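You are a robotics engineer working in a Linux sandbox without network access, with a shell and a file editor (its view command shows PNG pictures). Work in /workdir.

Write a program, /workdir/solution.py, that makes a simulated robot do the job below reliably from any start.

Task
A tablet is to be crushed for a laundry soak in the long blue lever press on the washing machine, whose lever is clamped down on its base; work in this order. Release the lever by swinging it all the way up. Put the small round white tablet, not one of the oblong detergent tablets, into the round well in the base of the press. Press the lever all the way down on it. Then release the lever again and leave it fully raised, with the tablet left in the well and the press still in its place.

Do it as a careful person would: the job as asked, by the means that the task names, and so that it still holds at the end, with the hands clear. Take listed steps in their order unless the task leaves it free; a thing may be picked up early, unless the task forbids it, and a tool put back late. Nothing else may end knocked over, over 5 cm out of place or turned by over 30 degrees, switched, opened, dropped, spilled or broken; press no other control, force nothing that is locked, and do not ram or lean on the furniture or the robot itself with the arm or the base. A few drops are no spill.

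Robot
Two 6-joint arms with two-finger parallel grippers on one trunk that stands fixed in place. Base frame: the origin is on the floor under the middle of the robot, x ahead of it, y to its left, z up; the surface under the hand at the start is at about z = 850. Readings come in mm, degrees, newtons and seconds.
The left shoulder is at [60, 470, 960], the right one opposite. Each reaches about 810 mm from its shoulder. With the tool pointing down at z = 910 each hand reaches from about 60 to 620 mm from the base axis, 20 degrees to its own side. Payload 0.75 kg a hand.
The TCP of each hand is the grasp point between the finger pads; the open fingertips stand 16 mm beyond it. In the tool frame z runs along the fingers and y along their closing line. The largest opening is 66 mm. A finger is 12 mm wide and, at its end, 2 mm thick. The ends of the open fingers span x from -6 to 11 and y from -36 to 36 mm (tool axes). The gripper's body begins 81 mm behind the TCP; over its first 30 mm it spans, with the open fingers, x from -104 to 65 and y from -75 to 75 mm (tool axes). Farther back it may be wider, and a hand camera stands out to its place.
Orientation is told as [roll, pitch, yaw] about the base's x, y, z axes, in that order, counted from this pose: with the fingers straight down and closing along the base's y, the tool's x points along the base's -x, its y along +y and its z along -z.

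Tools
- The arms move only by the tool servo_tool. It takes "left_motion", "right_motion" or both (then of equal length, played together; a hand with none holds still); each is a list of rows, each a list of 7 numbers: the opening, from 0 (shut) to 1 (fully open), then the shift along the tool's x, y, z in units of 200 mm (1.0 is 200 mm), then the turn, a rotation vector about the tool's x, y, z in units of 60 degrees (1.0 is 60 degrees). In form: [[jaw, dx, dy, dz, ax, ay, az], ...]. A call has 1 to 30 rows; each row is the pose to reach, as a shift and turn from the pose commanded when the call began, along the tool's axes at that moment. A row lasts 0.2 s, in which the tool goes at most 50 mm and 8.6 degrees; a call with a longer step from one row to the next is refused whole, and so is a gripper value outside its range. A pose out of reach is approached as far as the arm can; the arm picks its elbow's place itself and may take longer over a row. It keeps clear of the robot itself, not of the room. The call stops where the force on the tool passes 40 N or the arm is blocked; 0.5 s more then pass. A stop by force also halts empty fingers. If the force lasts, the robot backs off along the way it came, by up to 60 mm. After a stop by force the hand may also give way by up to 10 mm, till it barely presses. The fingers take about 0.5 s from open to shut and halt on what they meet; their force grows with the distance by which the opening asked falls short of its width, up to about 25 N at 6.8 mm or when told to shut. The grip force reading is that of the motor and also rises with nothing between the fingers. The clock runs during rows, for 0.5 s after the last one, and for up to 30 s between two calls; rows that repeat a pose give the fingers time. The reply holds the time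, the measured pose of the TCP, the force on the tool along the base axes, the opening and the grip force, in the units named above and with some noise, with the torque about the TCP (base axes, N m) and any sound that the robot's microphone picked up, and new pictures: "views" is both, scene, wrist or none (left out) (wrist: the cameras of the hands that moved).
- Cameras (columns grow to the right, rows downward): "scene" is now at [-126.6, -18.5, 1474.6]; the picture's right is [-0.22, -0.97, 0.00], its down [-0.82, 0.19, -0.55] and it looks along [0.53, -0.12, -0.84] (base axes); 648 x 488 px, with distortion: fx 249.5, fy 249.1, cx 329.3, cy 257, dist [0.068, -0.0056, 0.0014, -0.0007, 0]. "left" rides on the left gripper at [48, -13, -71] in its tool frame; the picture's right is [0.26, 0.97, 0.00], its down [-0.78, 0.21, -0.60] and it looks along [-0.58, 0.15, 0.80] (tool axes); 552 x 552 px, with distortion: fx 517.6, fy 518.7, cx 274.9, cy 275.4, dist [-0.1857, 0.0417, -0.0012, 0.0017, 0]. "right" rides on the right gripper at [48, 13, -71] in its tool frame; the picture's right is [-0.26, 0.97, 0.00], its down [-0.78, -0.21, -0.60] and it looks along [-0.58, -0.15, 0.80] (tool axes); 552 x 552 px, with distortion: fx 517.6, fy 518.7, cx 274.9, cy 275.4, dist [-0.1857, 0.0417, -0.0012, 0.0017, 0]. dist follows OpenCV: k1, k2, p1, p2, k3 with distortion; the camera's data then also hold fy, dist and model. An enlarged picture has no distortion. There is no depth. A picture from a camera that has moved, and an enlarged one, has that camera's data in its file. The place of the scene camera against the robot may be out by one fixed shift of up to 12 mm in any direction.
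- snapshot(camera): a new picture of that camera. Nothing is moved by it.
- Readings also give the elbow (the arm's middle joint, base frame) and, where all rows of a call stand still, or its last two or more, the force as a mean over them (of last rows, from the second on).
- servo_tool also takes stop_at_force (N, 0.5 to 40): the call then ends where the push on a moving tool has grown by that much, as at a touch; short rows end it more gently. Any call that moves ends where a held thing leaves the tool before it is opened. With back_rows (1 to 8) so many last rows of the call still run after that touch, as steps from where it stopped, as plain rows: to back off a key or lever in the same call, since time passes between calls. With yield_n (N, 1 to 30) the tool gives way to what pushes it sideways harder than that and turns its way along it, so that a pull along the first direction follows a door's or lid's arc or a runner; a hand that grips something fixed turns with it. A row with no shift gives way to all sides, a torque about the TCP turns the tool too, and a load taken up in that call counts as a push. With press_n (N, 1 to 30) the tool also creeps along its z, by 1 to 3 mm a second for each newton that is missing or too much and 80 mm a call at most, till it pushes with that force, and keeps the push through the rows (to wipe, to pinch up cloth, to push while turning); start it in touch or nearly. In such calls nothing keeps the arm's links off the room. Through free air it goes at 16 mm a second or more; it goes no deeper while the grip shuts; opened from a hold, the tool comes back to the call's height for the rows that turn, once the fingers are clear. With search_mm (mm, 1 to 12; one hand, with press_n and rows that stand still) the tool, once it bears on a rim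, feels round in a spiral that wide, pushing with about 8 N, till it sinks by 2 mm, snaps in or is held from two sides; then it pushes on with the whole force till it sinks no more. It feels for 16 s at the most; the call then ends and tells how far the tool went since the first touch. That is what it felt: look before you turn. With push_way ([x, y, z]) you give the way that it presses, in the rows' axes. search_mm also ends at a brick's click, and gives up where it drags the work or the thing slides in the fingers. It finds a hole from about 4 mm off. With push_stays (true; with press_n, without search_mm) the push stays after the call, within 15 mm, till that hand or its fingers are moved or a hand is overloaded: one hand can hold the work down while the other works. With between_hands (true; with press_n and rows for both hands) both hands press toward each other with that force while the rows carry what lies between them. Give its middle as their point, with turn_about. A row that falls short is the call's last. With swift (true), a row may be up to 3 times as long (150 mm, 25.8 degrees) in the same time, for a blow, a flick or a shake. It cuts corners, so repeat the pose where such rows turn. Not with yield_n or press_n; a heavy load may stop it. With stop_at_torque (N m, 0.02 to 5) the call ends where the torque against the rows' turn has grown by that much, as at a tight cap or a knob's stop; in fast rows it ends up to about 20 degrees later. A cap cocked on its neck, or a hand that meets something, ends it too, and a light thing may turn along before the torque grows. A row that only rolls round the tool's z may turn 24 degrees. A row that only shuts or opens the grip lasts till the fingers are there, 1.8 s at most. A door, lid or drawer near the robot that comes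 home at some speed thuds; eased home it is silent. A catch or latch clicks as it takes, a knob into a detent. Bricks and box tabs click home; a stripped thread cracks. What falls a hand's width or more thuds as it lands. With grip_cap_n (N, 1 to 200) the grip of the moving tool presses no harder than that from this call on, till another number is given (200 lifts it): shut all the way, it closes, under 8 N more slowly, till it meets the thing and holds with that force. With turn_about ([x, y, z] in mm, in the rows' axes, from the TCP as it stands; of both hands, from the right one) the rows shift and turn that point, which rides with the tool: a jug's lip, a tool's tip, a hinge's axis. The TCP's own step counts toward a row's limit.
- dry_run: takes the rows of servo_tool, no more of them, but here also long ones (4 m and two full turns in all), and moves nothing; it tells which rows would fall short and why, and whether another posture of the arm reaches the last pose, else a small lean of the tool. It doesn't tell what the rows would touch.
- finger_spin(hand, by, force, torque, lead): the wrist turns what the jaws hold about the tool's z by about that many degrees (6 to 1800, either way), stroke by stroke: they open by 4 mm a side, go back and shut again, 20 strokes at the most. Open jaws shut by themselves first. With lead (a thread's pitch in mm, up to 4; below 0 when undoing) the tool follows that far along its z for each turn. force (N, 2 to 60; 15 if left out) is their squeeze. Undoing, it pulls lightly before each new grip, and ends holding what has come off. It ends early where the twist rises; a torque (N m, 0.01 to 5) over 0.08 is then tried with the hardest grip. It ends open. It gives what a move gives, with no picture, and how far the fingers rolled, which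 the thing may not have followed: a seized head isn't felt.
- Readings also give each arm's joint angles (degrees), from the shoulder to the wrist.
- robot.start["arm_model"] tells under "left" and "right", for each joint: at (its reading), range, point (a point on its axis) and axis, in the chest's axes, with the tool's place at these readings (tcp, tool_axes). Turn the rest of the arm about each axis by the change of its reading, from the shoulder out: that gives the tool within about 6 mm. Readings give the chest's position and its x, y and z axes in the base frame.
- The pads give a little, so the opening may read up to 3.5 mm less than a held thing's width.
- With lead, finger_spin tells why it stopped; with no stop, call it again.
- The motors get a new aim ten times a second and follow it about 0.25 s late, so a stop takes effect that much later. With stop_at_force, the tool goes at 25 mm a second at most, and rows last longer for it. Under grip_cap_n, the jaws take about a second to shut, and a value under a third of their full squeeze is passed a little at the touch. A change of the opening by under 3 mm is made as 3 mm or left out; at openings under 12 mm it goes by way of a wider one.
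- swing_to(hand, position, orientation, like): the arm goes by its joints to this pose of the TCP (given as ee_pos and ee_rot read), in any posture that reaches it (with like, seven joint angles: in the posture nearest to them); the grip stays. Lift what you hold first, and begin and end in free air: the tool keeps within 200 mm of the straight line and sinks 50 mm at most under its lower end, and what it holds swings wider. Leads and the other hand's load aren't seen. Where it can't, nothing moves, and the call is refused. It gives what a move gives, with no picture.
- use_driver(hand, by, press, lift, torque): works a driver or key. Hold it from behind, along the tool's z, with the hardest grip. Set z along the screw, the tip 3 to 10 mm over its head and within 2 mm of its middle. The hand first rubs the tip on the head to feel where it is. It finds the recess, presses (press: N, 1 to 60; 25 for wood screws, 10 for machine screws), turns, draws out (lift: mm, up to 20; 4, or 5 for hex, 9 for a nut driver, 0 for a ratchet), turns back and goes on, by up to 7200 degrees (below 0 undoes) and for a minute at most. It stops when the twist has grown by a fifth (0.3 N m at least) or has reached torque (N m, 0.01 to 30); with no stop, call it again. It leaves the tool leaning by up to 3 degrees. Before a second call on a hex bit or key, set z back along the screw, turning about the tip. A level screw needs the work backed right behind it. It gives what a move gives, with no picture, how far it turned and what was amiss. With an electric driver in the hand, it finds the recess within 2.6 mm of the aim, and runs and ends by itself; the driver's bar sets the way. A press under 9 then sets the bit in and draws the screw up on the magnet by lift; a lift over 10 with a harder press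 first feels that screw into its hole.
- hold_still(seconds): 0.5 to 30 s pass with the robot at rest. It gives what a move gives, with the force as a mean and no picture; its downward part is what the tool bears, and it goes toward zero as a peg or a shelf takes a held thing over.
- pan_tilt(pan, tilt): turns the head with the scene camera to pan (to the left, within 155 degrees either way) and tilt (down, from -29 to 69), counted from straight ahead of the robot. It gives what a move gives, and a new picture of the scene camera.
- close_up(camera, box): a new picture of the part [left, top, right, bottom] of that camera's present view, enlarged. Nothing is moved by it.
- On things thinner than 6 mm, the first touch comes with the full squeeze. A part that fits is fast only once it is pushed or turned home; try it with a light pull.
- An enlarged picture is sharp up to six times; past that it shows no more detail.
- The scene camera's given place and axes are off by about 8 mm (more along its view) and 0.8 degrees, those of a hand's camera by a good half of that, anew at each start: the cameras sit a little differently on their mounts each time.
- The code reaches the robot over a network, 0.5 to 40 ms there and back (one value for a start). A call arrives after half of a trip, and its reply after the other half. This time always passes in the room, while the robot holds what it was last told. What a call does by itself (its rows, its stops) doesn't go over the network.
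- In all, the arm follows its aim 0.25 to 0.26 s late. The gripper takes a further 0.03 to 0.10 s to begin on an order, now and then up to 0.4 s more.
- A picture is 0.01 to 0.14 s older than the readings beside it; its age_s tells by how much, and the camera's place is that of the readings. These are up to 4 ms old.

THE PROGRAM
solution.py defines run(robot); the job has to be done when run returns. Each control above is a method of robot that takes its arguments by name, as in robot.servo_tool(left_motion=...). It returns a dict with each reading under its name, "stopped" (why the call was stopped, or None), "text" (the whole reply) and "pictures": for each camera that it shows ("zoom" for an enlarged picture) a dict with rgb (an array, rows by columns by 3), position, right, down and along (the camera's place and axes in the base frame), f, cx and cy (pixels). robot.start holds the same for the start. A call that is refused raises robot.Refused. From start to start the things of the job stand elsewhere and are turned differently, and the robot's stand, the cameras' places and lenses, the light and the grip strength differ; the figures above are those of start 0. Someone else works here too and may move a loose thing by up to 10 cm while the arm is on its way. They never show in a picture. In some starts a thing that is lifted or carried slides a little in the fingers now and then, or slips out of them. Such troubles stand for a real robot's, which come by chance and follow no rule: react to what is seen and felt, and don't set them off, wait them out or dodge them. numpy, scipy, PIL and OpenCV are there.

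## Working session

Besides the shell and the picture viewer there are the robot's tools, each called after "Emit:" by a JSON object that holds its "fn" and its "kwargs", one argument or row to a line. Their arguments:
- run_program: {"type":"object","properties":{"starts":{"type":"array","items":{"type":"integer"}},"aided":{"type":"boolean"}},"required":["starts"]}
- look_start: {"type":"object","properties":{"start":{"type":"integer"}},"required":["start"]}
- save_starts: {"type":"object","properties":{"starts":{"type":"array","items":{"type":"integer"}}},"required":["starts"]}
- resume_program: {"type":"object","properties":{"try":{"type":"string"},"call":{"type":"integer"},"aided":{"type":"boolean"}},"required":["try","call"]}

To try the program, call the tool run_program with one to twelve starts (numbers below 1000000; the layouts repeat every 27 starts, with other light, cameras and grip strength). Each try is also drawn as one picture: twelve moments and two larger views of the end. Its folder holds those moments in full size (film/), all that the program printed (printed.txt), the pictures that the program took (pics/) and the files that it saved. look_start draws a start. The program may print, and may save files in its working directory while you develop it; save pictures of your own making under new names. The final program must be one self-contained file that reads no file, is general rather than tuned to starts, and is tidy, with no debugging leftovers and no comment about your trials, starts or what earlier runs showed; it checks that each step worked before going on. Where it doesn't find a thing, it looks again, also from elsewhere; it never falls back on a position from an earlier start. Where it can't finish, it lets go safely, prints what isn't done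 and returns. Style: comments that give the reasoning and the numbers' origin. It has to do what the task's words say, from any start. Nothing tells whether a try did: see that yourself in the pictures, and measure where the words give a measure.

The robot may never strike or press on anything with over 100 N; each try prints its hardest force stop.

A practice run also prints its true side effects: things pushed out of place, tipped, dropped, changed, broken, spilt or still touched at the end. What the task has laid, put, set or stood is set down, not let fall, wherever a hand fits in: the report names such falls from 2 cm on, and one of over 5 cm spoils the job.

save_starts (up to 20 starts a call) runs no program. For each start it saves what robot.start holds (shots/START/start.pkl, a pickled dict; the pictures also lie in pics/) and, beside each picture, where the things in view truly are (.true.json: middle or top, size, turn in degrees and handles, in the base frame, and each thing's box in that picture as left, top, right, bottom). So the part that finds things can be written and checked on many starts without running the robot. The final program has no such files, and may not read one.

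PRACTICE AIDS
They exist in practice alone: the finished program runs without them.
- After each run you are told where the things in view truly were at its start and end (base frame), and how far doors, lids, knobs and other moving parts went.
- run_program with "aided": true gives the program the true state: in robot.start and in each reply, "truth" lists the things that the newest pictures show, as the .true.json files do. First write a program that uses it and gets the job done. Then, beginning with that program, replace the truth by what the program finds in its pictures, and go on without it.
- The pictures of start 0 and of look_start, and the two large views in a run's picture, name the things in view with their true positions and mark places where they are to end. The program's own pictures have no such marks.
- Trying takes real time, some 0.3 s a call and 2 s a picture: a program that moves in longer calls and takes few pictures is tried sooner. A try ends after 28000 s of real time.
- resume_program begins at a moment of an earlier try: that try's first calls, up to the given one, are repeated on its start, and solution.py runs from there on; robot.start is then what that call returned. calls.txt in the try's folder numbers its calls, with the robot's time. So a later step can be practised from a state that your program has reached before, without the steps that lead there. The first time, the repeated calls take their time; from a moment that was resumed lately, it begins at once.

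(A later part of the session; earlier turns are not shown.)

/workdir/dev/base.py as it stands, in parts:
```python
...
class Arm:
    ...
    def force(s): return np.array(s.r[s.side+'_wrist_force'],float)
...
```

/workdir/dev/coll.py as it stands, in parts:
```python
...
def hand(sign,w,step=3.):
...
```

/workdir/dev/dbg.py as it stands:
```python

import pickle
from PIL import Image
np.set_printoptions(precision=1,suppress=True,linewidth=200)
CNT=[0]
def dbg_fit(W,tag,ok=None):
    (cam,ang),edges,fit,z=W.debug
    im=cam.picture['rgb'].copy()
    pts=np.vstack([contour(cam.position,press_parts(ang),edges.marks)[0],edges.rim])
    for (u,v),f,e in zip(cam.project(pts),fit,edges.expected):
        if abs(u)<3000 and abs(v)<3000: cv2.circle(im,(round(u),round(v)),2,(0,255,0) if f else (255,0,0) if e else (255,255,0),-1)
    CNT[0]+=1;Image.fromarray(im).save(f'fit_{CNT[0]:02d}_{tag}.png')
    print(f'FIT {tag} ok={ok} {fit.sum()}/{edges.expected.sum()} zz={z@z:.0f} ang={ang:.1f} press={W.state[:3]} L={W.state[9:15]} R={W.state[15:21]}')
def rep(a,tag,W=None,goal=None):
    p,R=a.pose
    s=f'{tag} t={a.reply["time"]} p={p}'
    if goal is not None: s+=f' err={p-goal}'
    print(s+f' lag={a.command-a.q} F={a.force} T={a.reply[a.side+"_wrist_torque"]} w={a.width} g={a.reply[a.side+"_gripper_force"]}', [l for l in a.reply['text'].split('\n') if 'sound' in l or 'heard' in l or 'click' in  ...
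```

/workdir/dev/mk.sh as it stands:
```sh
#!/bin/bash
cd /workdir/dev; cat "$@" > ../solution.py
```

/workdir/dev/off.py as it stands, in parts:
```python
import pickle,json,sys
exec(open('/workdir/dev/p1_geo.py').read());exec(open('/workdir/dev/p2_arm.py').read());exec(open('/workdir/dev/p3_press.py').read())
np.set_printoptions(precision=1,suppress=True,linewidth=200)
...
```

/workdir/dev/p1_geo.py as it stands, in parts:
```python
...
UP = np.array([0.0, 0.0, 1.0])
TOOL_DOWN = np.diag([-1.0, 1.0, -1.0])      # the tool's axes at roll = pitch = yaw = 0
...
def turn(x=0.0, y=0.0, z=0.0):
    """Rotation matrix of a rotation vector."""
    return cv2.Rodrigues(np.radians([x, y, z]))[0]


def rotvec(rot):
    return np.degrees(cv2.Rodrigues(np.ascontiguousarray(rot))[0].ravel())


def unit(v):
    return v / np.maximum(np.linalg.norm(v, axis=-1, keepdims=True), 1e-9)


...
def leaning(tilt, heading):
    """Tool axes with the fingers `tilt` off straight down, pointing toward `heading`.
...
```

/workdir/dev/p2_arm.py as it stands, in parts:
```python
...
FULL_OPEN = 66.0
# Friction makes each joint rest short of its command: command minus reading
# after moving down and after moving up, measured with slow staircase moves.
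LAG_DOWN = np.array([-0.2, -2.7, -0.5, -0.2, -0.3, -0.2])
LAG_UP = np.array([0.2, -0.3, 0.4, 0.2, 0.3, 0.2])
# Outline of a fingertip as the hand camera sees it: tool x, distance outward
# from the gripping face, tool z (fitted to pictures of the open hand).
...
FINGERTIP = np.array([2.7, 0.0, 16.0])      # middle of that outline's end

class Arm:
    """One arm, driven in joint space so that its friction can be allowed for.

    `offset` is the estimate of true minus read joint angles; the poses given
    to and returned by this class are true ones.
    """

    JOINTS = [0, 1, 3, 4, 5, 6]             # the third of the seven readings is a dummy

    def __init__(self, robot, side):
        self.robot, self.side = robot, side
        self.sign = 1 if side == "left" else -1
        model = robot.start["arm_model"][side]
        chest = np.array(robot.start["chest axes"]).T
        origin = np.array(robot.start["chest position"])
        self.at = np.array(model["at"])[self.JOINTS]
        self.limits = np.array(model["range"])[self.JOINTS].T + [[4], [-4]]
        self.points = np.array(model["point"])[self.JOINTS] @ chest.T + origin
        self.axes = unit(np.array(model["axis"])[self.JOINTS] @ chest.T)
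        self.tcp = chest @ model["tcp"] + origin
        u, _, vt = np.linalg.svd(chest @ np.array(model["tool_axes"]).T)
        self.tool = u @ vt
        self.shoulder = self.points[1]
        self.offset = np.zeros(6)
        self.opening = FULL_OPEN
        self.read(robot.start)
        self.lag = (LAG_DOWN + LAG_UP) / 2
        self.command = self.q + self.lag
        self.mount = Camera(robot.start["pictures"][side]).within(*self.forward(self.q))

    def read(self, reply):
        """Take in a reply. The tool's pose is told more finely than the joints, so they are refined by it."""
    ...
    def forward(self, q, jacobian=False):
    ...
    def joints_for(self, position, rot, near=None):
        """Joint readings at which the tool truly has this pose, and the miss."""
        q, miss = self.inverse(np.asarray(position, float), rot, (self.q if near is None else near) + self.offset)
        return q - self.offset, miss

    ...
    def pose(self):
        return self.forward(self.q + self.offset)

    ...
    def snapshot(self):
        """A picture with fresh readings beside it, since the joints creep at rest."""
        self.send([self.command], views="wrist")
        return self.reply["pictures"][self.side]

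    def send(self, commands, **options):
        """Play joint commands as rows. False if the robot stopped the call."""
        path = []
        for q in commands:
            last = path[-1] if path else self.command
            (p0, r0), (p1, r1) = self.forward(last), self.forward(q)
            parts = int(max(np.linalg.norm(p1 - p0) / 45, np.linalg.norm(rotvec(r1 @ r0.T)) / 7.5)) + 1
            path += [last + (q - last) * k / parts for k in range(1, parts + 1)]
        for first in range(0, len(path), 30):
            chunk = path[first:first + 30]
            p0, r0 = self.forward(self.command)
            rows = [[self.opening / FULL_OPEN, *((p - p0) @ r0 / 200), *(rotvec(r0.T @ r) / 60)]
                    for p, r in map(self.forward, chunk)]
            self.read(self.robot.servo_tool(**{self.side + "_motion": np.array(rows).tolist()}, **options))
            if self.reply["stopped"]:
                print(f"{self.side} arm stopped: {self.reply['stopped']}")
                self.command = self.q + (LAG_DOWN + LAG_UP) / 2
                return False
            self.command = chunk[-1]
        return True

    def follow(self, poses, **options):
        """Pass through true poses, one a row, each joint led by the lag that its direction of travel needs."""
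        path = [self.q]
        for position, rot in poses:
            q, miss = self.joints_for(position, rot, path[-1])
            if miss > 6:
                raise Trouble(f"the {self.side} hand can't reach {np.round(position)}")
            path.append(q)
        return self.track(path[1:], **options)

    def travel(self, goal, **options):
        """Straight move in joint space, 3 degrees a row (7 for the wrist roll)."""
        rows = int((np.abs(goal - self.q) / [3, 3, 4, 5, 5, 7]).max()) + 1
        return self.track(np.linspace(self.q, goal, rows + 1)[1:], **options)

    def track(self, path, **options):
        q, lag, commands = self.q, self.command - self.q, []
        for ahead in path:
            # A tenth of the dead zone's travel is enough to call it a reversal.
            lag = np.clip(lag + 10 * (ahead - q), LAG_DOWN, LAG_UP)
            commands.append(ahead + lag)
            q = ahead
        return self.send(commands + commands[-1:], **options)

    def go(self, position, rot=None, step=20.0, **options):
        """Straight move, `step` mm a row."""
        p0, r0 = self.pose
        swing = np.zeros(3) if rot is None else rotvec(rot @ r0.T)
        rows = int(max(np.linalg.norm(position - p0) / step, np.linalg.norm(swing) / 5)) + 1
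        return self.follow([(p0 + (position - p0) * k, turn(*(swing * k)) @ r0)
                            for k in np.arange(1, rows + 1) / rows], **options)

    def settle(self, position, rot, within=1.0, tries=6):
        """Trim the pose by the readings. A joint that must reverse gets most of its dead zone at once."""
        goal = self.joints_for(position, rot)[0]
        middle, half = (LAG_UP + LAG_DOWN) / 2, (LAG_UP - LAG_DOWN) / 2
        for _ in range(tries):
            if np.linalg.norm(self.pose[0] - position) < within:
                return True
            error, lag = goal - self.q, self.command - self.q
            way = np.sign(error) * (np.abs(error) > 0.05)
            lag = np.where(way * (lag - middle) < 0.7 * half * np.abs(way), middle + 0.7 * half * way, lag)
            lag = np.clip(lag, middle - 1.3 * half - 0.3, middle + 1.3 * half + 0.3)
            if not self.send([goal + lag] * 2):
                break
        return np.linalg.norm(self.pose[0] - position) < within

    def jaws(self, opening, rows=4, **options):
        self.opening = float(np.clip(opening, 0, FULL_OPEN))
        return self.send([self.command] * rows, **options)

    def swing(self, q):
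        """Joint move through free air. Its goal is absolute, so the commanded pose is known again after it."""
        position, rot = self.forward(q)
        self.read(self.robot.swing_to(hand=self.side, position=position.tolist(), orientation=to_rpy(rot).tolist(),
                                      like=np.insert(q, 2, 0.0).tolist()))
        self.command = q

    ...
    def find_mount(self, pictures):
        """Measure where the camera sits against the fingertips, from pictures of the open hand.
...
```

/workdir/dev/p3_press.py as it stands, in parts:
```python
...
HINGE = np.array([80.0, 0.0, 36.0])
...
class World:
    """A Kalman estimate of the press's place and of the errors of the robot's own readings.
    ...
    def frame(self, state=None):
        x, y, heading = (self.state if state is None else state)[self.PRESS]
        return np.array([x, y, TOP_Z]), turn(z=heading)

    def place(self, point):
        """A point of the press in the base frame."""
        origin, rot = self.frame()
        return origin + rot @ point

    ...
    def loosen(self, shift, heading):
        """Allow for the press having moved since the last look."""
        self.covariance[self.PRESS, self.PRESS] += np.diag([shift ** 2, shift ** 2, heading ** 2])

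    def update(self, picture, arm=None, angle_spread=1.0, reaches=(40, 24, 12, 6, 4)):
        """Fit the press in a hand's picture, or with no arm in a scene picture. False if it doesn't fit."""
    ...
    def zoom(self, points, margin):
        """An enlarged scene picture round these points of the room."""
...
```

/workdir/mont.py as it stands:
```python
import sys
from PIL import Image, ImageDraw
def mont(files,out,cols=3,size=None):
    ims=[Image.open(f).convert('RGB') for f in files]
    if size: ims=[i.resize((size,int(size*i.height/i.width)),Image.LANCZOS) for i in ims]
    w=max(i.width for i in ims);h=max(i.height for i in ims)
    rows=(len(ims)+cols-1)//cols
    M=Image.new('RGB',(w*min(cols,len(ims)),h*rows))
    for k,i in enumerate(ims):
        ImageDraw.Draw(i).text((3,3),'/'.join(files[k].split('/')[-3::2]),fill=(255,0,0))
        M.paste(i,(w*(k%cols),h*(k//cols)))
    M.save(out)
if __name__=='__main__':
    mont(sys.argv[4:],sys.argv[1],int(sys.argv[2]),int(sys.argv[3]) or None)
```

```bash
cd /workdir/dev; python3 - <<'E'
s=open('p2_arm.py').read()
old=s[s.index("    def send(self, commands, **options):"):s.index("    def follow(self, poses")]
new='''    def send(self, commands, **options):
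        return play({self: commands}, **options)

    def strain(self, q, force, at=(0, 0, 0)):
        """How far the commands must lie beyond the joints for a point of the tool to push with this force."""
        _, rot, jac = self.forward(q + self.offset, jacobian=True)
        return (np.degrees(jac[:3]).T @ force + jac[3:].T @ np.cross(rot @ at, force)) / 1000 / STIFFNESS

'''
s=s.replace(old,new)
s=s.replace('''# Friction makes each joint rest short of its command: command minus reading
# after moving down and after moving up, measured with slow staircase moves.
LAG_DOWN = np.array([-0.2, -2.7, -0.5, -0.2, -0.3, -0.2])
LAG_UP = np.array([0.2, -0.3, 0.4, 0.2, 0.3, 0.2])
''','''# Each joint is a spring with friction. Unloaded, its command lies SAG beyond
# its reading, and DRAG farther in the direction in which it last moved
# (measured with slow staircase moves).
SAG = np.array([0.0, -1.5, -0.05, 0.0, 0.0, 0.0])
DRAG = np.array([0.2, 1.2, 0.45, 0.2, 0.3, 0.2])
STIFFNESS = np.array([2.5, 3.4, 4.7, 0.9, 2.0, 2.0])        # N m a degree: force readings against lags
''')
s=s.replace('''        self.lag = (LAG_DOWN + LAG_UP) / 2
        self.command = self.q + self.lag
''','''        self.command = self.q + SAG
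''')
s=s.replace("np.clip(lag + 10 * (ahead - q), LAG_DOWN, LAG_UP)","np.clip(lag + 10 * (ahead - q), SAG - DRAG, SAG + DRAG)")
s=s.replace('''        middle, half = (LAG_UP + LAG_DOWN) / 2, (LAG_UP - LAG_DOWN) / 2
''','')
s=s.replace("lag = np.where(way * (lag - middle) < 0.7 * half * np.abs(way), middle + 0.7 * half * way, lag)","lag = np.where(way * (lag - SAG) < 0.7 * DRAG * np.abs(way), SAG + 0.7 * DRAG * way, lag)")
s=s.replace("np.clip(lag, middle - 1.3 * half - 0.3, middle + 1.3 * half + 0.3)","np.clip(lag, SAG - 1.3 * DRAG - 0.3, SAG + 1.3 * DRAG + 0.3)")
s=s.replace('''

class Arm:''','''

def play(moves, **options):
    """Play joint commands as rows: equally many for each arm in `moves`. False if the robot stopped the call."""
    arms = list(moves)
    path = [np.array([arm.command for arm in arms])]
    for step in np.stack([moves[arm] for arm in arms], axis=1):
        last, size = path[-1], 0
        for arm, before, after in zip(arms, last, step):
            (p0, r0), (p1, r1) = arm.forward(before), arm.forward(after)
            size = max(size, np.linalg.norm(p1 - p0) / 45, np.linalg.norm(rotvec(r1 @ r0.T)) / 7.5)
        path += list(np.linspace(last, step, int(size) + 2)[1:])        # within a row's 50 mm and 8.6 degrees
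    for first in range(1, len(path), 30):
        chunk, motions = np.array(path[first:first + 30]), {}
        for arm, commands in zip(arms, chunk.transpose(1, 0, 2)):
            p0, r0 = arm.forward(arm.command)
            rows = [[arm.opening / FULL_OPEN, *((p - p0) @ r0 / 200), *(rotvec(r0.T @ r) / 60)]
                    for p, r in map(arm.forward, commands)]
            motions[arm.side + "_motion"] = np.array(rows).tolist()
            arm.command = commands[-1]
        reply = arms[0].robot.servo_tool(**motions, **options)
        for arm in arms:
            arm.read(reply)
            if reply["stopped"]:
                arm.command = arm.q + SAG
        if reply["stopped"]:
            print(reply["stopped"])
            return False
    return True


class Arm:''',1)
open('p2_arm.py','w').write(s)
E
grep -n "LAG_" p2_arm.py
cat > p4_lever.py <<'E'

# ------------------------------------------------------------------ the lever

GRIP_RADIUS = 178.0                         # the pads lie 12 mm short of the lever's end
BASE_TOP = 11.0
STROKE, TILTS = 12.5, (58.0, 80.0)
HOLDS = {("left", "near"): (-60, 12, 50, 107, 90),
         ("right", "near"): (-80, 10, 45, 75, 90),
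         ("left", "far"): (52, 27, 45, 78, -90),
         ("right", "far"): (52, 27, 45, 105, -90)}


def hold_pose(world, holder, end, back=0.0):
    x, y, tilt, heading, roll = HOLDS[holder.side, end]
    rot = world.frame()[1] @ leaning(tilt, -holder.sign * heading) @ turn(z=holder.sign * roll)
    return world.place([x, holder.sign * y, BASE_TOP]) - rot @ (FINGERTIP + [0, 0, back]), rot


def lever_axes(world, hand, angle, tilt):
    twist = hand.sign * np.interp(angle, [50, 100], [0, 25])
    return world.frame()[1] @ turn(y=angle) @ turn(x=twist) @ turn(y=-angle - tilt) @ TOOL_DOWN


def lever_pose(world, hand, angle, tilt, back=0.0):
    rot = lever_axes(world, hand, angle, tilt)
    return world.place(HINGE + turn(y=angle) @ [-GRIP_RADIUS, 0, 0]) - back * rot[:, 2], rot


def work_lever(world, hand, holder, goal, force):
    way = np.sign(goal - world.angle)
    tilts = TILTS[::int(way)]
    rot, held_at, held_q = world.frame()[1], holder.pose[0], holder.q

    def hinge():
        return world.place(HINGE) + (holder.pose[0] - held_at) * [1, 1, 0]

    def grip():
        x, y, z = (hand.pose[0] - hinge()) @ rot
        return np.degrees(np.arctan2(z, -x)), np.hypot(x, z), y

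    def move(stations, forces):
        q, commands, holds = hand.q, [], []
        lag = np.zeros(6)
        for k, ((angle, tilt), push) in enumerate(zip(stations, forces)):
            swung = rot @ turn(y=angle)
            ahead, miss = hand.joints_for(centre + swung @ [-radius, aside, 0], lever_axes(world, hand, angle, tilt), q)
            if k:
                lag = np.clip(10 * (ahead - q), -DRAG, DRAG)
            q = ahead
            push = way * push * swung[:, 2]
            commands.append(q + SAG + lag + hand.strain(q, push))
            down = np.clip(1.25 * force + 4, 25, 40)
            strain = holder.strain(held_q, -down * UP - 0.45 * push * [1, 1, 0], FINGERTIP)
            holds.append(held_q + SAG + strain - 0.7 * np.clip(strain, -DRAG, DRAG))
        ok = play({hand: commands[1:] + commands[-1:], holder: holds[1:] + holds[-1:]})
        print(f'f={forces[-1]:.1f} aim={np.round(stations[-1],1)} at={np.round(grip(),1)} |F|={np.linalg.norm(hand.force):.0f} {hand.force} w={hand.width} e={q-hand.q}| H {holder.pose[0]-held_at} {holder.force}')
        return ok

    tilt = tilts[0]
    centre, (first, radius, aside) = hinge(), grip()
    move([(first, tilt)] * 6, [0] * 6)
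    while True:
        centre, (first, radius, aside) = hinge(), grip()
        aside *= 0.5
        angle = first
        move([(first, tilt)] * 5, np.linspace(0, 0.8 * force, 5))
        while way * (angle - first) < STROKE - 1:
            near = way * (goal - angle) < 4
            step = 2.0 if near else min(3.2, STROKE - way * (angle - first) + 0.5)
            angles = angle + way * np.linspace(0, step, 4)
            tilt_of = tilts[0] + (tilts[1] - tilts[0]) * way * (angles - first) / STROKE
            if not move(list(zip(angles, tilt_of)), [force] * 4) or hand.width < 20:
                return force
            tilt, moved = tilt_of[-1], way * (grip()[0] - angle)
            angle = grip()[0]
            if near and moved < 0.6 or way * (angle - goal) > 5 or force > 42:
                move([(angle, tilt)] * 5, np.linspace(force, 0, 5))
                return force
            force += np.clip(0.9 * (step - moved), -3, 3)
        move([(angle, tilt)] * 4, np.linspace(0.8 * force, 0, 4))
        centre, (angle, radius, aside) = hinge(), grip()
        move([(angle, t) for t in np.linspace(tilt, tilts[0], 7)], [0] * 7)
        tilt = tilts[0]
E
cat > e13.py <<'E'
PARK=np.array([25,-10,85,0,75,40.])
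def take_hold(W,h,end):
    p,R=hold_pose(W,h,end,90)
    q,m=min((h.joints_for(p+[0,0,80],R,np.array([40,30,70,j4,60,j6])) for j4 in(30,) for j6 in(-90,0,90)),key=lambda r:r[1]);print('holder q',q,m)
    h.opening=66;h.travel(q)
    h.go(p,R)
    W.loosen(3,1)
    ok=W.update(h.snapshot(),h,angle_spread=3);dbg_fit(W,'viewH',ok)
    p,R=hold_pose(W,h,end,40)
    h.go(p,R);h.settle(p,R,2)
    ok=W.update(h.snapshot(),h);dbg_fit(W,'preH',ok)
    h.opening=0
    p,R=hold_pose(W,h,end,10)
    h.go(p,R,step=10);h.settle(p,R)
    p,R=hold_pose(W,h,end,-1)
    h.go(p,R,step=4);rep(h,'touch',goal=p)
    h.send([h.q+SAG+h.strain(h.q,-12*UP,FINGERTIP)]*2);rep(h,'hold',goal=p)
def take_lever(W,a,t):
    p,R=lever_pose(W,a,W.angle,t,50)
    a.go(p,R);a.settle(p,R,2)
    W.angle0=W.angle
    ok=W.update(a.snapshot(),a);dbg_fit(W,'pre',ok)
    a.opening=46
    p,R=lever_pose(W,a,W.angle,t);a.go(p,R,step=10);a.settle(p,R,1.5);rep(a,'at',goal=p)
    a.jaws(0)
def let_go(W,a,h):
    a.jaws(50,views='wrist');rep(a,'open')
    p,R=a.pose;a.go(p-60*R[:,2],R)
    h.send([h.q+SAG]*3);p,R=h.pose;h.go(p-90*R[:,2],R)
def scene(W,tag):
    ok=W.update(W.zoom([W.place([x,y,z]) for x in(-130,140) for y in(-60,60) for z in(0,230 if W.angle>20 else 45)],10),angle_spread=10);dbg_fit(W,tag,ok)
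def run(robot):
    arms={s:Arm(robot,s) for s in('left','right')};W=World(robot,arms)
    W.overview=robot.pan_tilt(pan=0,tilt=45)['pictures']['scene']
    for s,a in arms.items():
        a.swing(PARK);print(a.find_mount([robot.start['pictures'][s],a.snapshot()]))
    T={t['name']:t for t in robot.start['truth'] if 'centre' in t}
    W.state[:3]=T['pill crusher']['centre'][:2]+[0]
    scene(W,'scene')
    a=arms['right'];h=arms['left']
    R=turn(y=-5)@TOOL_DOWN
    a.travel(a.joints_for(W.place([-100,-20,170]),R)[0])
    ok=W.update(a.snapshot(),a);dbg_fit(W,'viewR',ok)
    take_hold(W,h,'near')
    take_lever(W,a,TILTS[0])
    f=work_lever(W,a,h,100,14)
    let_go(W,a,h)
    for x in(a,h):
        p,R=x.pose;x.go(p+[-30,x.sign*120,40],R);x.travel(PARK)
    W.angle=97;W.loosen(10,3);scene(W,'end')
E
./mk.sh p1_geo.py p2_arm.py p3_press.py p4_lever.py dbg.py e13.py
```

```text
(no output)
```

Emit:
{"fn": "run_program", "kwargs": {
  "starts": [1],
  "aided": true
}}

```text
start 1: the program ran to its end; ended at 110 s after 75 calls; force stops 2, the hardest at 40 N; side effects: pill crusher was pushed out of place; picture: runs/019_start1/film.png
truly, at the start (base frame, mm): crusher lever middle [437.0, -5.0, 885.0], turned to 0.0 degrees (shut -100.0, open 0.0); tablet middle [430.0, -125.0, 879.0], turned 90.0 degrees; pill crusher top [470.0, -5.0, 863.0], turned -90.0 degrees; gall soap bar middle [430.0, -125.0, 863.0], turned 90.0 degrees; button middle [450.0, 95.0, 852.0], turned 90.0 degrees; pill crusher middle [440.0, -5.0, 872.0], turned -90.0 degrees; washing machine program dial middle [299.0, -115.0, 776.0], turned to -0.0 degrees (shut 0.0, open 315.0); washing machine soap drawer middle [390.0, 66.0, 770.0], slid to 0.0 (shut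 0.0, open 200.0); dosing cup middle [600.0, 135.0, 880.0], turned 90.0 degrees; tumble dryer start button middle [287.0, 255.0, 760.0], slid to -0.0 (shut 0.0, open 2.0); washing machine power button middle [307.0, -270.0, 760.0], slid to -0.0 (shut 0.0, open 2.0); sponge middle [500.0, -330.0, 866.0]; bottle cap middle [700.0, 15.0, 1063.0], turned -90.0 degrees; cleaning cloth middle [468.0, 352.0, 853.0], its own corners [[579.0, 238.0, 854.0], [584.0, 455.0, 853.0], [364.0, 462.0, 854.0], [359.0, 244.0, 853.0]], 100% lying open
truly, at the end (base frame, mm): crusher lever middle [522.0, -1.0, 952.0], turned to -53.9 degrees (shut -100.0, open 0.0); tablet middle [430.0, -125.0, 879.0], turned 90.0 degrees; pill crusher top [521.0, -1.0, 863.0], turned -81.0 degrees; cleaning cloth middle [468.0, 352.0, 853.0], its own corners [[579.0, 238.0, 854.0], [584.0, 455.0, 853.0], [364.0, 462.0, 854.0], [359.0, 244.0, 853.0]], 100% lying open; sponge middle [500.0, -330.0, 866.0]; gall soap bar middle [430.0, -125.0, 863.0], turned 90.0 degrees; button middle [450.0, 95.0, 852.0], turned 90.0 degrees; dosing cup middle [600.0, 135.0, 880.0], turned 90.0 degrees; spray bottle trigger middle [807.0, -268.0, 1075.0], turned to -0.0 degrees (shut 0.0, open 20.0); bottle cap middle [700.0, 15.0, 1063.0], turned -90.0 degrees; tumble dryer start button middle [287.0, 255.0, 760.0], slid to -0.0 (shut 0.0, open 2.0); tumble dryer power button middle [287.0, 360.0, 760.0], slid to -0.0 (shut 0.0, open 2.0); detergent tablet middle [699.0, -235.0, 861.0], turned 102.0 degrees; washing machine power button middle [307.0, -270.0, 760.0], slid to -0.0 (shut 0.0, open 2.0); washing machine start button middle [307.0, -375.0, 760.0], slid to -0.0 (shut 0.0, open 2.0); face cloth middle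 [727.0, 352.0, 853.0], its own corners [[827.0, 249.0, 853.0], [832.0, 446.0, 854.0], [634.0, 452.0, 854.0], [628.0, 255.0, 854.0]], 100% lying open
truly, parts that move: crusher lever turns from -100 (shut) to 0 (open) degrees: 0 at the start, -54.1 to 0 on the way, -53.9 at the end; washing machine program dial turns from 0 (shut) to 315 (open) degrees: -0 at the start, -0 to -0 on the way, -0 at the end; washing machine soap drawer slides from 0 (shut) to 200 (open) mm: 0 at the start, 0 to 0 on the way, 0 at the end; tumble dryer start button slides from 0 (shut) to 2 (open) mm: -0 at the start, -0 to -0 on the way, -0 at the end; washing machine power button slides from 0 (shut) to 2 (open) mm: -0 at the start, -0 to -0 on the way, -0 at the end; tumble dryer power button slides from 0 (shut) to 2 (open) mm: -0 at the start, -0 to -0 on the way, -0 at the end; washing machine start button slides from 0 (shut) to 2 (open) mm: -0 at the start, -0 to -0 on the way, -0 at the end; spray bottle trigger turns from 0 (shut) to 20 (open) degrees: -0 at the start, -0 to -0 on the way, -0 at the end
4.7 67.8] at=[ 44.2 173.7  -3.9] |F|=14 [-9.9  2.9 -9.5] w=29.8 e=[ 0.3 -0.2  0.4 -0.7  0.1  0.6]| H [ 2.4  4.2 -0.3] [16.6 -7.  26.6]
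f=19.6 aim=[47.4 72.4] at=[ 46.7 173.8  -3.9] |F|=17 [-13.6   4.8  -9. ] w=29.8 e=[ 0.3 -0.1  0.2 -0.6  0.3  0.6]| H [ 2.5  4.2 -0.3] [20.2 -8.7 27.8]
f=20.2 aim=[49.9 76.9] at=[ 49.2 174.   -3.9] |F|=16 [-13.4   4.   -8.5] w=29.8 e=[ 0.2 -0.1  0.3 -0.7  0.2  0.6]| H [ 2.6  4.2 -0.3] [14.2 -4.5 27.9]
f=20.8 aim=[52.1 80.9] at=[ 51.1 173.6  -4. ] |F|=19 [-16.5   3.8  -9. ] w=29.6 e=[ 0.2  0.1 -0.  -0.8  0.5 -0.3]| H [ 2.4  4.2 -0.4] [16.2 -8.5 27.4]
f=0.0 aim=[51.1 80.9] at=[ 51.1 173.5  -4.4] |F|=19 [ 9.2 16.7  1.5] w=29.6 e=[ 0.4  0.3 -0.2 -0.4  0.8  0. ]| H [ 1.2  4.2 -0.4] [14.2 -9.7 30. ]
f=0.0 aim=[51.1 58. ] at=[ 52.2 174.7  -3.6] |F|=3 [ 1.5  1.4 -2.1] w=29.3 e=[ 0.   0.3 -0.5  1.   0.7  0.4]| H [ 0.7  3.9 -0.5] [11.2 -8.5 28.7]
stopped in row 5 (right hand): the force on the tool passed its limit at 40 N (the readings are from after the stop); the commanded pose is now the measured one
f=17.4 aim=[52.2 58. ] at=[ 52.4 174.8  -3.8] |F|=7 [2.2 6.  2.8] w=29.3 e=[ 0.2  0.4 -0.6 -0.2  0.4  0.2]| H [0.5 4.2 0.1] [-7.1  4.8  0.6]
f=21.7 aim=[55.4 63.6] at=[ 60.4 166.5  -8.6] |F|=20 [ -6.2  13.  -13.9] w=29.4 e=[ 1.6  0.   0.2 -0.2  0.3 -0.6]| H [-3.7  1.6 -0.4] [ 4.6  2.3 31.5]
f=18.7 aim=[63.6 78. ] at=[ 67.7 160.1  -7.7] |F|=15 [-11.6  -2.5  -8.5] w=29.6 e=[ 1.6 -0.6  0.1 -0.8  0.5 -0.9]| H [-3.8  0.5 -0.3] [ 2.2  3.5 27.9]
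f=0.0 aim=[67.7 78. ] at=[ 68.1 160.3  -0.7] |F|=9 [ 3.4  6.8 -5.5] w=29.6 e=[ 0.3 -1.2 -0.  -0.3 -0.1 -0.8]| H [-2.9  1.2  0.1] [-4.7  4.7 25.7]
f=0.0 aim=[68.1 58. ] at=[ 69.  160.2  -1.9] |F|=23 [-10.4 -20.3  -2.6] w=29.4 e=[ 0.2 -0.1  0.1  0.6 -0.  -1.6]| H [-2.4  1.1 -0.2] [-3.   3.1 24. ]
f=12.6 aim=[69. 58.] at=[ 69.4 159.9  -1.6] |F|=12 [-10.3   2.5  -6.4] w=29.4 e=[ 0.1 -0.1  0.1  0.5 -0.1 -1.9]| H [-1.9  1.  -0.2] [ 5.6 -1.8 24.3]
stopped in row 2 (left hand): the force on the tool passed its limit at 40 N (the readings are from after the stop); the commanded pose is now the measured one
f=15.7 aim=[72.2 63.6] at=[ 71.2 158.3  -5.9] |F|=18 [ -6.4 -15.8  -5.8] w=29.4 e=[ 0.2 -0.9  3.9 -8.  -4.4  4.5]| H [-3.2  1.8 -2.5] [-1.8  2.   0. ]
open t=94.9 p=[ 464.3   -7.4 1036.1] lag=[-0.2 -1.6  0.1 -0.1 -0.1  0.3] F=[1.5 1.4 2.5] T=[-0.02, 0.07, -0.07] w=50.4 g=0.0 
FIT end ok=True 145/245 zz=42 ang=57.8 press=[480.8  -4.1   9.5] L=[ 0.1 -0.  -0.4 -0.8  1.2 -0.6] R=[-0.  -0.6  0.8  1.6 -0.3 -2.8]
```

```bash
cd /workdir; cut -c1-200 runs/019_start1/printed.txt | head -48; python3 mont.py /tmp/m.png 3 0 runs/019_start1/fit_0[2-6]*.png runs/019_start1/film/08*
```

```text
True
True
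FIT scene ok=True 171/171 zz=6 ang=-1.1 press=[439.7 -11.8  -0.2] L=[0. 0. 0. 0. 0. 0.] R=[0. 0. 0. 0. 0. 0.]
FIT viewR ok=True 147/153 zz=4 ang=0.4 press=[437.7  -7.9  -0.2] L=[0. 0. 0. 0. 0. 0.] R=[-0.1 -0.3 -0.2  1.1  1.1 -2. ]
holder q [31.9 22.4 82.5 52.4 69.4 -2.5] 5.198061859802104e-05
FIT viewH ok=True 108/114 zz=1 ang=0.0 press=[437.   -6.2   0.2] L=[ 0.3 -0.1 -0.2 -1.   1.2 -1.2] R=[ 0.  -0.2 -0.3  1.1  1.1 -2.1]
FIT preH ok=True 72/101 zz=1 ang=0.3 press=[435.3  -5.4   0.2] L=[ 0.2 -0.1 -0.3 -1.   1.9 -1.2] R=[ 0.2 -0.2 -0.3  1.1  1.1 -2. ]
touch t=29.5 p=[381.6  16.7 873.3] err=[0.5 0.2 2.7] lag=[ 0.3  0.  -0.6  0.1 -0.3 -0.2] F=[-10.   10.2   5.7] T=[0.04, 0.05, -0.15] w=0.0 g=24.8 
hold t=30.4 p=[381.7  16.8 873. ] err=[0.6 0.3 2.4] lag=[-0.   0.4  0.7 -1.6 -0.1 -0.3] F=[ 6.5 -8.9 11. ] T=[-0.2, 0.16, 0.08] w=0.0 g=24.7 
FIT pre ok=True 145/207 zz=19 ang=0.1 press=[439.5  -5.4   1.3] L=[ 0.1 -0.  -0.4 -0.8  1.3 -0.6] R=[-0.1 -0.5  0.6  1.6 -0.3 -2.9]
at t=36.4 p=[341.2  -7.7 886.6] err=[-0.3 -0.1  0.2] lag=[-0.2 -0.1 -0.8 -0.2  0.1 -0.1] F=[-2.5 -6.2  3.7] T=[-0.16, -0.13, -0.43] w=46.1 g=0.0 
f=0.0 aim=[ 0. 58.] at=[  0.  178.1  -0.6] |F|=11 [ 5.3  9.4 -3.7] w=29.1 e=[ 0.   0.1 -0.1 -0.1  0.3 -0.2]| H [-0.4  0.7 -0.6] [ 3.4 -4.4 19.9]
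f=11.2 aim=[ 0. 58.] at=[  0.  178.2  -0.5] |F|=15 [  1.2   2.1 -15.1] w=29.1 e=[ 0.   0.2 -0.2 -0.   0.3 -0.3]| H [-0.5  0.7 -0.5] [ 1.8 -4.2 20.9]
f=14.0 aim=[ 3.2 63.6] at=[  1.9 178.6  -0.2] |F|=13 [  1.2   0.5 -12.5] w=29.1 e=[-0.1 -0.3  0.1 -0.6  0.2 -0.6]| H [-1.2  0.6 -0. ] [ 6.4 -5.8 21.6]
f=15.2 aim=[ 5.1 67. ] at=[  4.4 178.7   0.1] |F|=14 [  2.5   4.1 -13.6] w=29.3 e=[-0.1  0.   0.  -0.8  0.4 -0.7]| H [-1.3  0.5  0.2] [ 6.7 -6.  22.9]
f=15.9 aim=[ 7.6 71.3] at=[  6.8 178.5   0.3] |F|=13 [ -1.9  -3.4 -12.8] w=29.3 e=[-0.1  0.1 -0.1 -0.5  0.5 -0.8]| H [-1.2  0.7  0.9] [10.9 -9.6 24. ]
f=16.5 aim=[10.  75.6] at=[ 10.2 178.6  -0.3] |F|=14 [ -0.5   5.1 -13.2] w=29.4 e=[-0.   0.4 -0.2 -0.5  0.5 -0.5]| H [-1.1  0.9  0.8] [ 9.5 -8.5 22. ]
f=16.3 aim=[13.  80.9] at=[ 12.5 178.2  -1.1] |F|=16 [ -3.3 -10.5 -12.1] w=29.1 e=[-0.1  0.2 -0.1 -0.7  0.4 -0. ]| H [-1.5  1.1  0.2] [11.4 -8.2 23.8]
f=0.0 aim=[12.5 80.9] at=[ 12.4 178.   -2.1] |F|=10 [ 2.4  9.8 -1.9] w=29.1 e=[-0.1  0.3 -0.2 -0.7  0.3 -0.8]| H [-1.6  1.6 -0.1] [-0.3 -1.9 20.4]
f=0.0 aim=[12.4 58. ] at=[ 13.4 178.3  -2.2] |F|=7 [-0.6 -0.6 -7. ] w=29.4 e=[ 0.1  0.5 -0.3  0.2  0.3  0.5]| H [-1.6  1.6 -0.1] [ 0.1 -3.6 20.2]
f=13.4 aim=[13.4 58. ] at=[ 13.5 178.5  -2. ] |F|=19 [ -2.1  -9.2 -16. ] w=29.3 e=[ 0.1  0.4 -0.5 -0.   0.4  0.3]| H [-1.8  1.5 -0.1] [ 8.1 -6.7 23. ]
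f=16.8 aim=[16.6 63.6] at=[ 16.5 179.   -1.7] |F|=13 [ -3.5  -1.1 -12.1] w=29.4 e=[ 0.   0.2 -0.2 -0.4  0.3 -0.2]| H [-1.7  2.1 -0.3] [-4.2  1.5 22.2]
f=16.9 aim=[19.7 69.1] at=[ 19.8 178.8  -2. ] |F|=14 [ -2.1   5.1 -12.5] w=29.4 e=[ 0.1  0.4 -0.3 -0.3  0.5 -0.3]| H [-1.5  2.3 -0.2] [ 1.2 -0.4 20.9]
f=16.8 aim=[23.  74.9] at=[ 22.6 178.9  -1.6] |F|=12 [ -5.5   1.2 -11. ] w=29.1 e=[ 0.   0.2 -0.  -0.5  0.4  0.4]| H [-1.2  2.5 -0.3] [ 6.6 -4.1 22.7]
f=17.1 aim=[25.8 79.9] at=[ 25.1 179.2  -1.6] |F|=15 [ -7.1   5.5 -11.9] w=29.4 e=[-0.   0.1 -0.2 -0.2  0.5  0. ]| H [-0.4  2.7 -0.2] [11.2 -6.5 22.1]
f=0.0 aim=[25.1 79.9] at=[ 25.2 179.   -1.8] |F|=3 [ 2.8  0.1 -1.1] w=29.4 e=[ 0.1  0.2 -0.1 -0.1  0.5  0.3]| H [-0.4  2.7 -0.2] [ 4.7 -3.2 24.3]
f=0.0 aim=[25.2 58. ] at=[ 25.9 179.1  -1.5] |F|=9 [-1.8 -4.7 -8. ] w=29.1 e=[ 0.2  0.1  0.3 -0.4  0.1  0.8]| H [-0.3  2.8 -0.3] [ 3.4 -2.8 24.5]
f=14.2 aim=[25.9 58. ] at=[ 26.  179.2  -1.3] |F|=16 [ -7.2   1.7 -14.4] w=29.1 e=[ 0.1  0.2 -0.2 -0.2  0.2  0.3]| H [-0.4  2.8 -0.3] [10.4 -8.2 23.2]
f=17.8 aim=[29.1 63.6] at=[ 29.8 179.2  -1.3] |F|=13 [ -6.9   0.9 -11.3] w=29.3 e=[ 0.2  0.1  0.4 -0.5  0.1  0.9]| H [ 0.4  3.7 -0.3] [ 3.2 -0.3 23. ]
f=17.2 aim=[33.  70.4] at=[ 32.3 179.6  -1.8] |F|=15 [ -7.8   6.  -11.2] w=29.4 e=[ 0.1  0.3 -0.3 -0.8  0.7  0.4]| H [ 0.6  3.7 -0.2] [ 6.8 -2.7 22.5]
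f=17.8 aim=[35.5 74.8] at=[ 34.6 179.5  -1.5] |F|=14 [ -8.5   4.3 -10.7] w=29.4 e=[ 0.  -0.  -0.  -0.5  0.3  0.2]| H [ 1.1  3.6 -0. ] [-2.8  4.4 21.8]
f=18.6 aim=[37.8 78.9] at=[ 38.1 173.8  -4.1] |F|=14 [ -7.5   4.4 -10.8] w=29.8 e=[ 0.7  0.   0.1 -0.8  0.4  0.6]| H [-0.4  2.6 -0.2] [11.9 -6.8 22.9]
f=0.0 aim=[38.1 78.9] at=[ 38.1 173.7  -4.3] |F|=12 [ 7.4  9.5 -1.7] w=29.6 e=[ 0.6 -0.  -0.2 -0.6  0.3  0.2]| H [-0.6  2.7 -0.2] [ 4.1 -5.8 24.3]
f=0.0 aim=[38.1 58. ] at=[ 39.1 174.1  -3.9] |F|=7 [ 1.7 -1.8 -6.1] w=29.6 e=[ 0.2  0.3 -0.   0.2  0.5  0.6]| H [-0.6  2.8 -0.2] [ 1.4 -1.7 23.5]
f=14.7 aim=[39.1 58. ] at=[ 39.3 174.3  -3.7] |F|=34 [-14.6 -23.8 -20.2] w=29.4 e=[ 0.1  0.2 -0.1 -0.4 -0.   0.5]| H [-0.4  2.9 -0.2] [ 9.5 -4.2 23.7]
f=18.3 aim=[42.3 63.6] at=[ 41.5 173.7  -3.8] |F|=16 [-11.5  -2.6 -11.1] w=29.8 e=[ 0.2 -0.1  0.1 -0.7  0.1  0.4]| H [ 1.3  4.  -0. ] [10.8 -3.9 24.2]
f=19.1 aim=[44.7 67.8] at=[ 44.2 173.7  -3.9] |F|=14 [-9.9  2.9 -9.5] w=29.8 e=[ 0.3 -0.2  0.4 -0.7  0.1  0.6]| H [ 2.4  4.2 -0.3] [16.6 -7.  26.6]
f=19.6 aim=[47.4 72.4] at=[ 46.7 173.8  -3.9] |F|=17 [-13.6   4.8  -9. ] w=29.8 e=[ 0.3 -0.1  0.2 -0.6  0.3  0.6]| H [ 2.5  4.2 -0.3] [20.2 -8.7 27.8]
f=20.2 aim=[49.9 76.9] at=[ 49.2 174.   -3.9] |F|=16 [-13.4   4.   -8.5] w=29.8 e=[ 0.2 -0.1  0.3 -0.7  0.2  0.6]| H [ 2.6  4.2 -0.3] [14.2 -4.5 27.9]
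f=20.8 aim=[52.1 80.9] at=[ 51.1 173.6  -4. ] |F|=19 [-16.5   3.8  -9. ] w=29.6 e=[ 0.2  0.1 -0.  -0.8  0.5 -0.3]| H [ 2.4  4.2 -0.4] [16.2 -8.5 27.4]
f=0.0 aim=[51.1 80.9] at=[ 51.1 173.5  -4.4] |F|=19 [ 9.2 16.7  1.5] w=29.6 e=[ 0.4  0.3 -0.2 -0.4  0.8  0. ]| H [ 1.2  4.2 -0.4] [14.2 -9.7 30. ]
f=0.0 aim=[51.1 58. ] at=[ 52.2 174.7  -3.6] |F|=3 [ 1.5  1.4 -2.1] w=29.3 e=[ 0.   0.3 -0.5  1.   0.7  0.4]| H [ 0.7  3.9 -0.5] [11.2 -8.5 28.7]
stopped in row 5 (right hand): the force on the tool passed its limit at 40 N (the readings are from after the stop); the commanded pose is now the measured one
f=17.4 aim=[52.2 58. ] at=[ 52.4 174.8  -3.8] |F|=7 [2.2 6.  2.8] w=29.3 e=[ 0.2  0.4 -0.6 -0.2  0.4  0.2]| H [0.5 4.2 0.1] [-7.1  4.8  0.6]
f=21.7 aim=[55.4 63.6] at=[ 60.4 166.5  -8.6] |F|=20 [ -6.2  13.  -13.9] w=29.4 e=[ 1.6  0.   0.2 -0.2  0.3 -0.6]| H [-3.7  1.6 -0.4] [ 4.6  2.3 31.5]
f=18.7 aim=[63.6 78. ] at=[ 67.7 160.1  -7.7] |F|=15 [-11.6  -2.5  -8.5] w=29.6 e=[ 1.6 -0.6  0.1 -0.8  0.5 -0.9]| H [-3.8  0.5 -0.3] [ 2.2  3.5 27.9]
f=0.0 aim=[67.7 78. ] at=[ 68.1 160.3  -0.7] |F|=9 [ 3.4  6.8 -5.5] w=29.6 e=[ 0.3 -1.2 -0.  -0.3 -0.1 -0.8]| H [-2.9  1.2  0.1] [-4.7  4.7 25.7]
f=0.0 aim=[68.1 58. ] at=[ 69.  160.2  -1.9] |F|=23 [-10.4 -20.3  -2.6] w=29.4 e=[ 0.2 -0.1  0.1  0.6 -0.  -1.6]| H [-2.4  1.1 -0.2] [-3.   3.1 24. ]
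```

View /tmp/m.png

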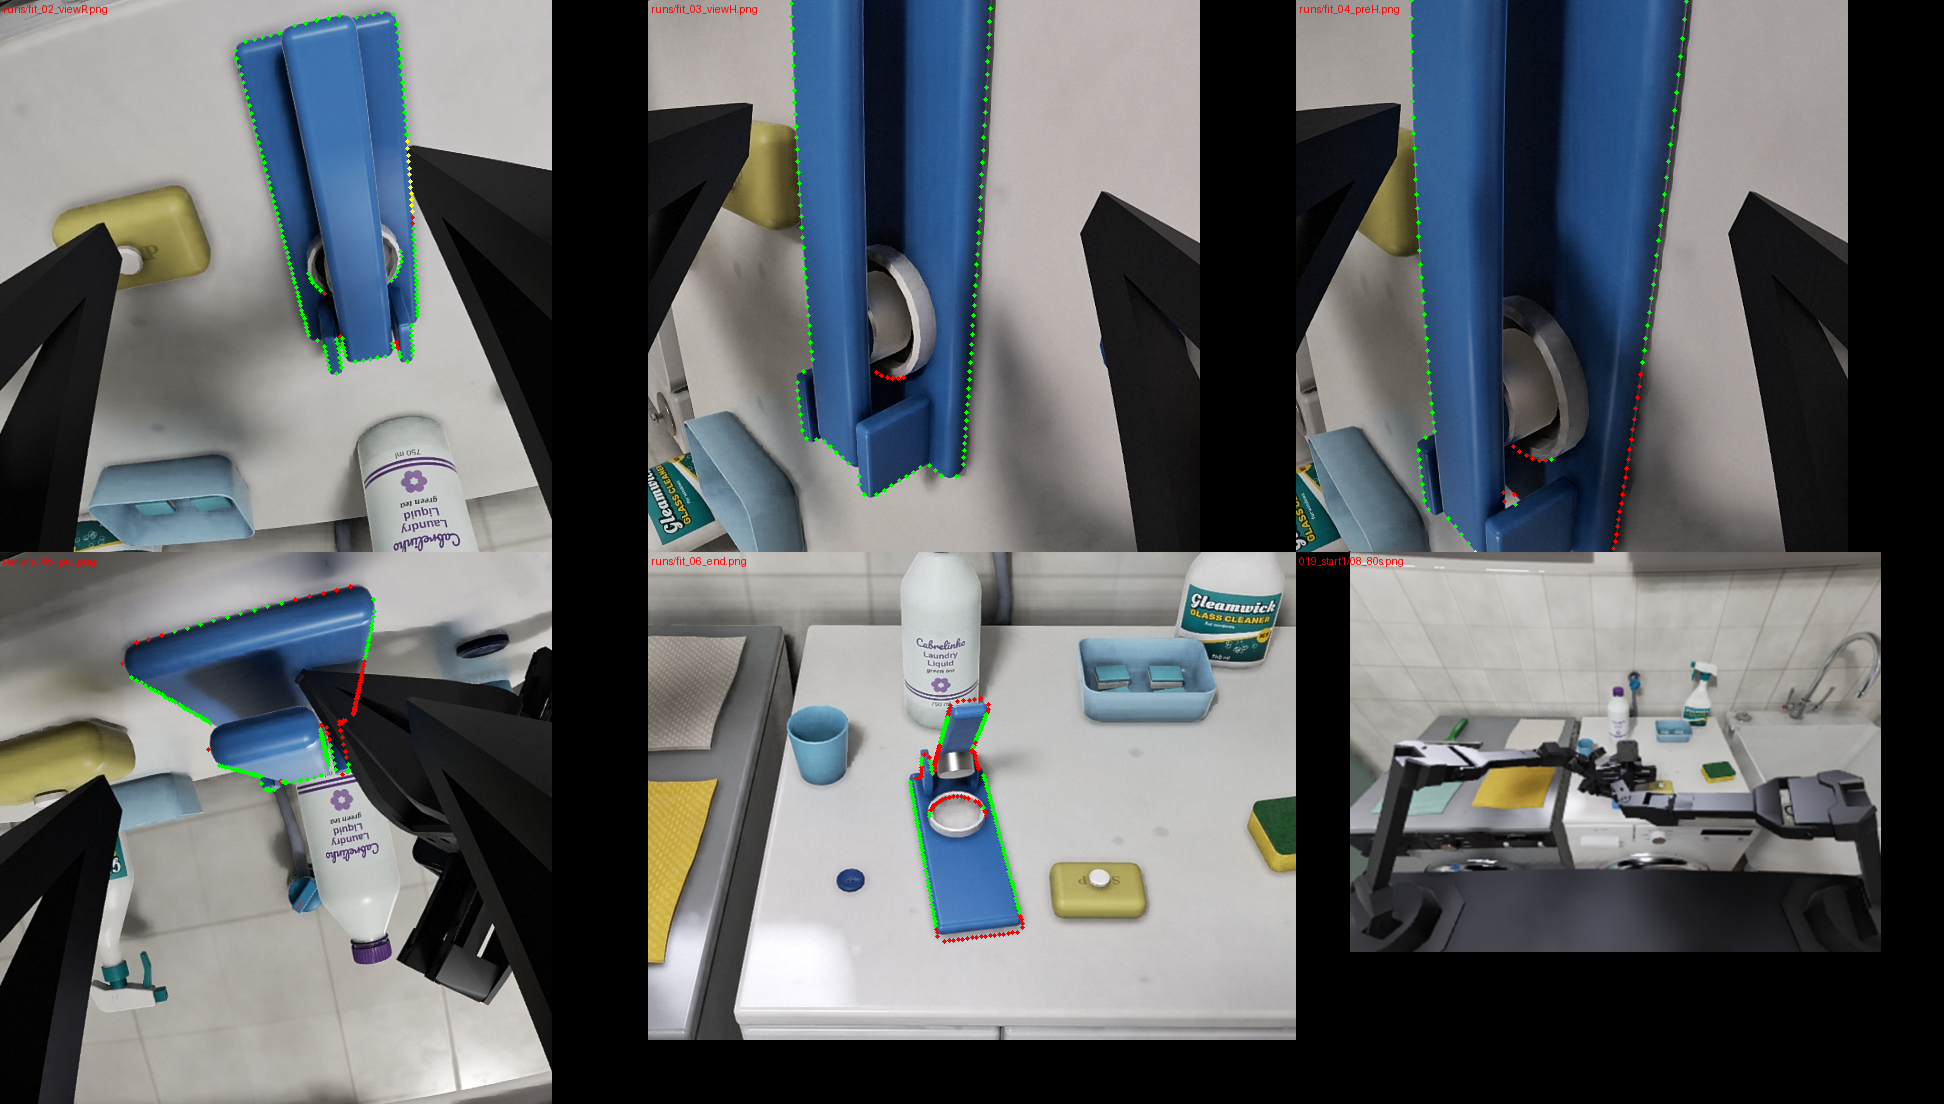

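```bash
cd /workdir/dev; cat > e14.py <<'E'
PARK=np.array([25,-10,85,0,75,40.])
def scene(W,tag):
    ok=W.update(W.zoom([W.place([x,y,z]) for x in(-130,140) for y in(-60,60) for z in(0,230 if W.angle>20 else 45)],10),angle_spread=10);dbg_fit(W,tag,ok)
def run(robot):
    arms={s:Arm(robot,s) for s in('left','right')};W=World(robot,arms)
    W.overview=robot.pan_tilt(pan=0,tilt=45)['pictures']['scene']
    for s,a in arms.items():
        a.swing(PARK);a.find_mount([robot.start['pictures'][s],a.snapshot()])
    T={t['name']:t for t in robot.start['truth'] if 'centre' in t}
    W.state[:3]=T['pill crusher']['centre'][:2]+[0]
    scene(W,'scene')
    h=arms['left']
    p,R=hold_pose(W,h,'near',90)
    q,m=h.joints_for(p+[0,0,80],R,np.array([40,30,70,30,60,0.]));h.travel(q);h.go(p,R)
    ok=W.update(h.snapshot(),h);dbg_fit(W,'viewH',ok)
    h.opening=0
    for spot,t,roll in(((-55,110,0),46,90),((-55,110,0),38,90),((-55,110,0),25,90),((-55,110,0),5,90),((-55,110,0),40,55),((-55,110,0),30,0),((-30,0,42),50,90),((-30,0,42),25,90)):
        R=leaning(t,-107)@turn(z=roll);p=W.place(spot)-R@FINGERTIP
        h.go(h.pose[0]+[0,0,40]);h.go(p+[0,0,50],R);h.go(p+[0,0,8],R);h.go(p-[0,0,3],R,step=4)
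        q0=h.q.copy();p0=h.pose[0];tang=unit(np.cross(UP,p0-h.shoulder));rad=np.cross(tang,UP)
        if spot[2]>0:way=np.array([1.,0,0])
        else:way=tang
        print('SPOT',spot,t,roll,'z',(p0+h.pose[1]@FINGERTIP)[2]-850)
        for sgn in(1,-1):
          for f in(0,3,6,9,12,15,18,21,24):
            q=h.joints_for(p0+way*((h.pose[0]-p0)@way),R)[0]
            ok=h.send([q+SAG+h.strain(q,-22*UP+sgn*f*way,FINGERTIP)]*3)
            d=h.pose[0]+h.pose[1]@FINGERTIP-p0-R@FINGERTIP
            if f==0:d0=d
            print(f'  f={sgn*f} d={d@way:.1f} {d@rad:.1f} {d[2]:.1f} Ft={-h.force@tang:.1f} Fr={h.force@rad:.1f} Fz={h.force[2]:.1f}')
            if abs((d-d0)@way)>(9 if f>0 else 99) or not ok:break
          if spot[2]==0:break
        h.send([h.q+SAG]*3);h.go(h.pose[0]+[0,0,30]);h.swing(h.q+SAG)
E
./mk.sh p1_geo.py p2_arm.py p3_press.py p4_lever.py dbg.py e14.py
```

```text
(no output)
```

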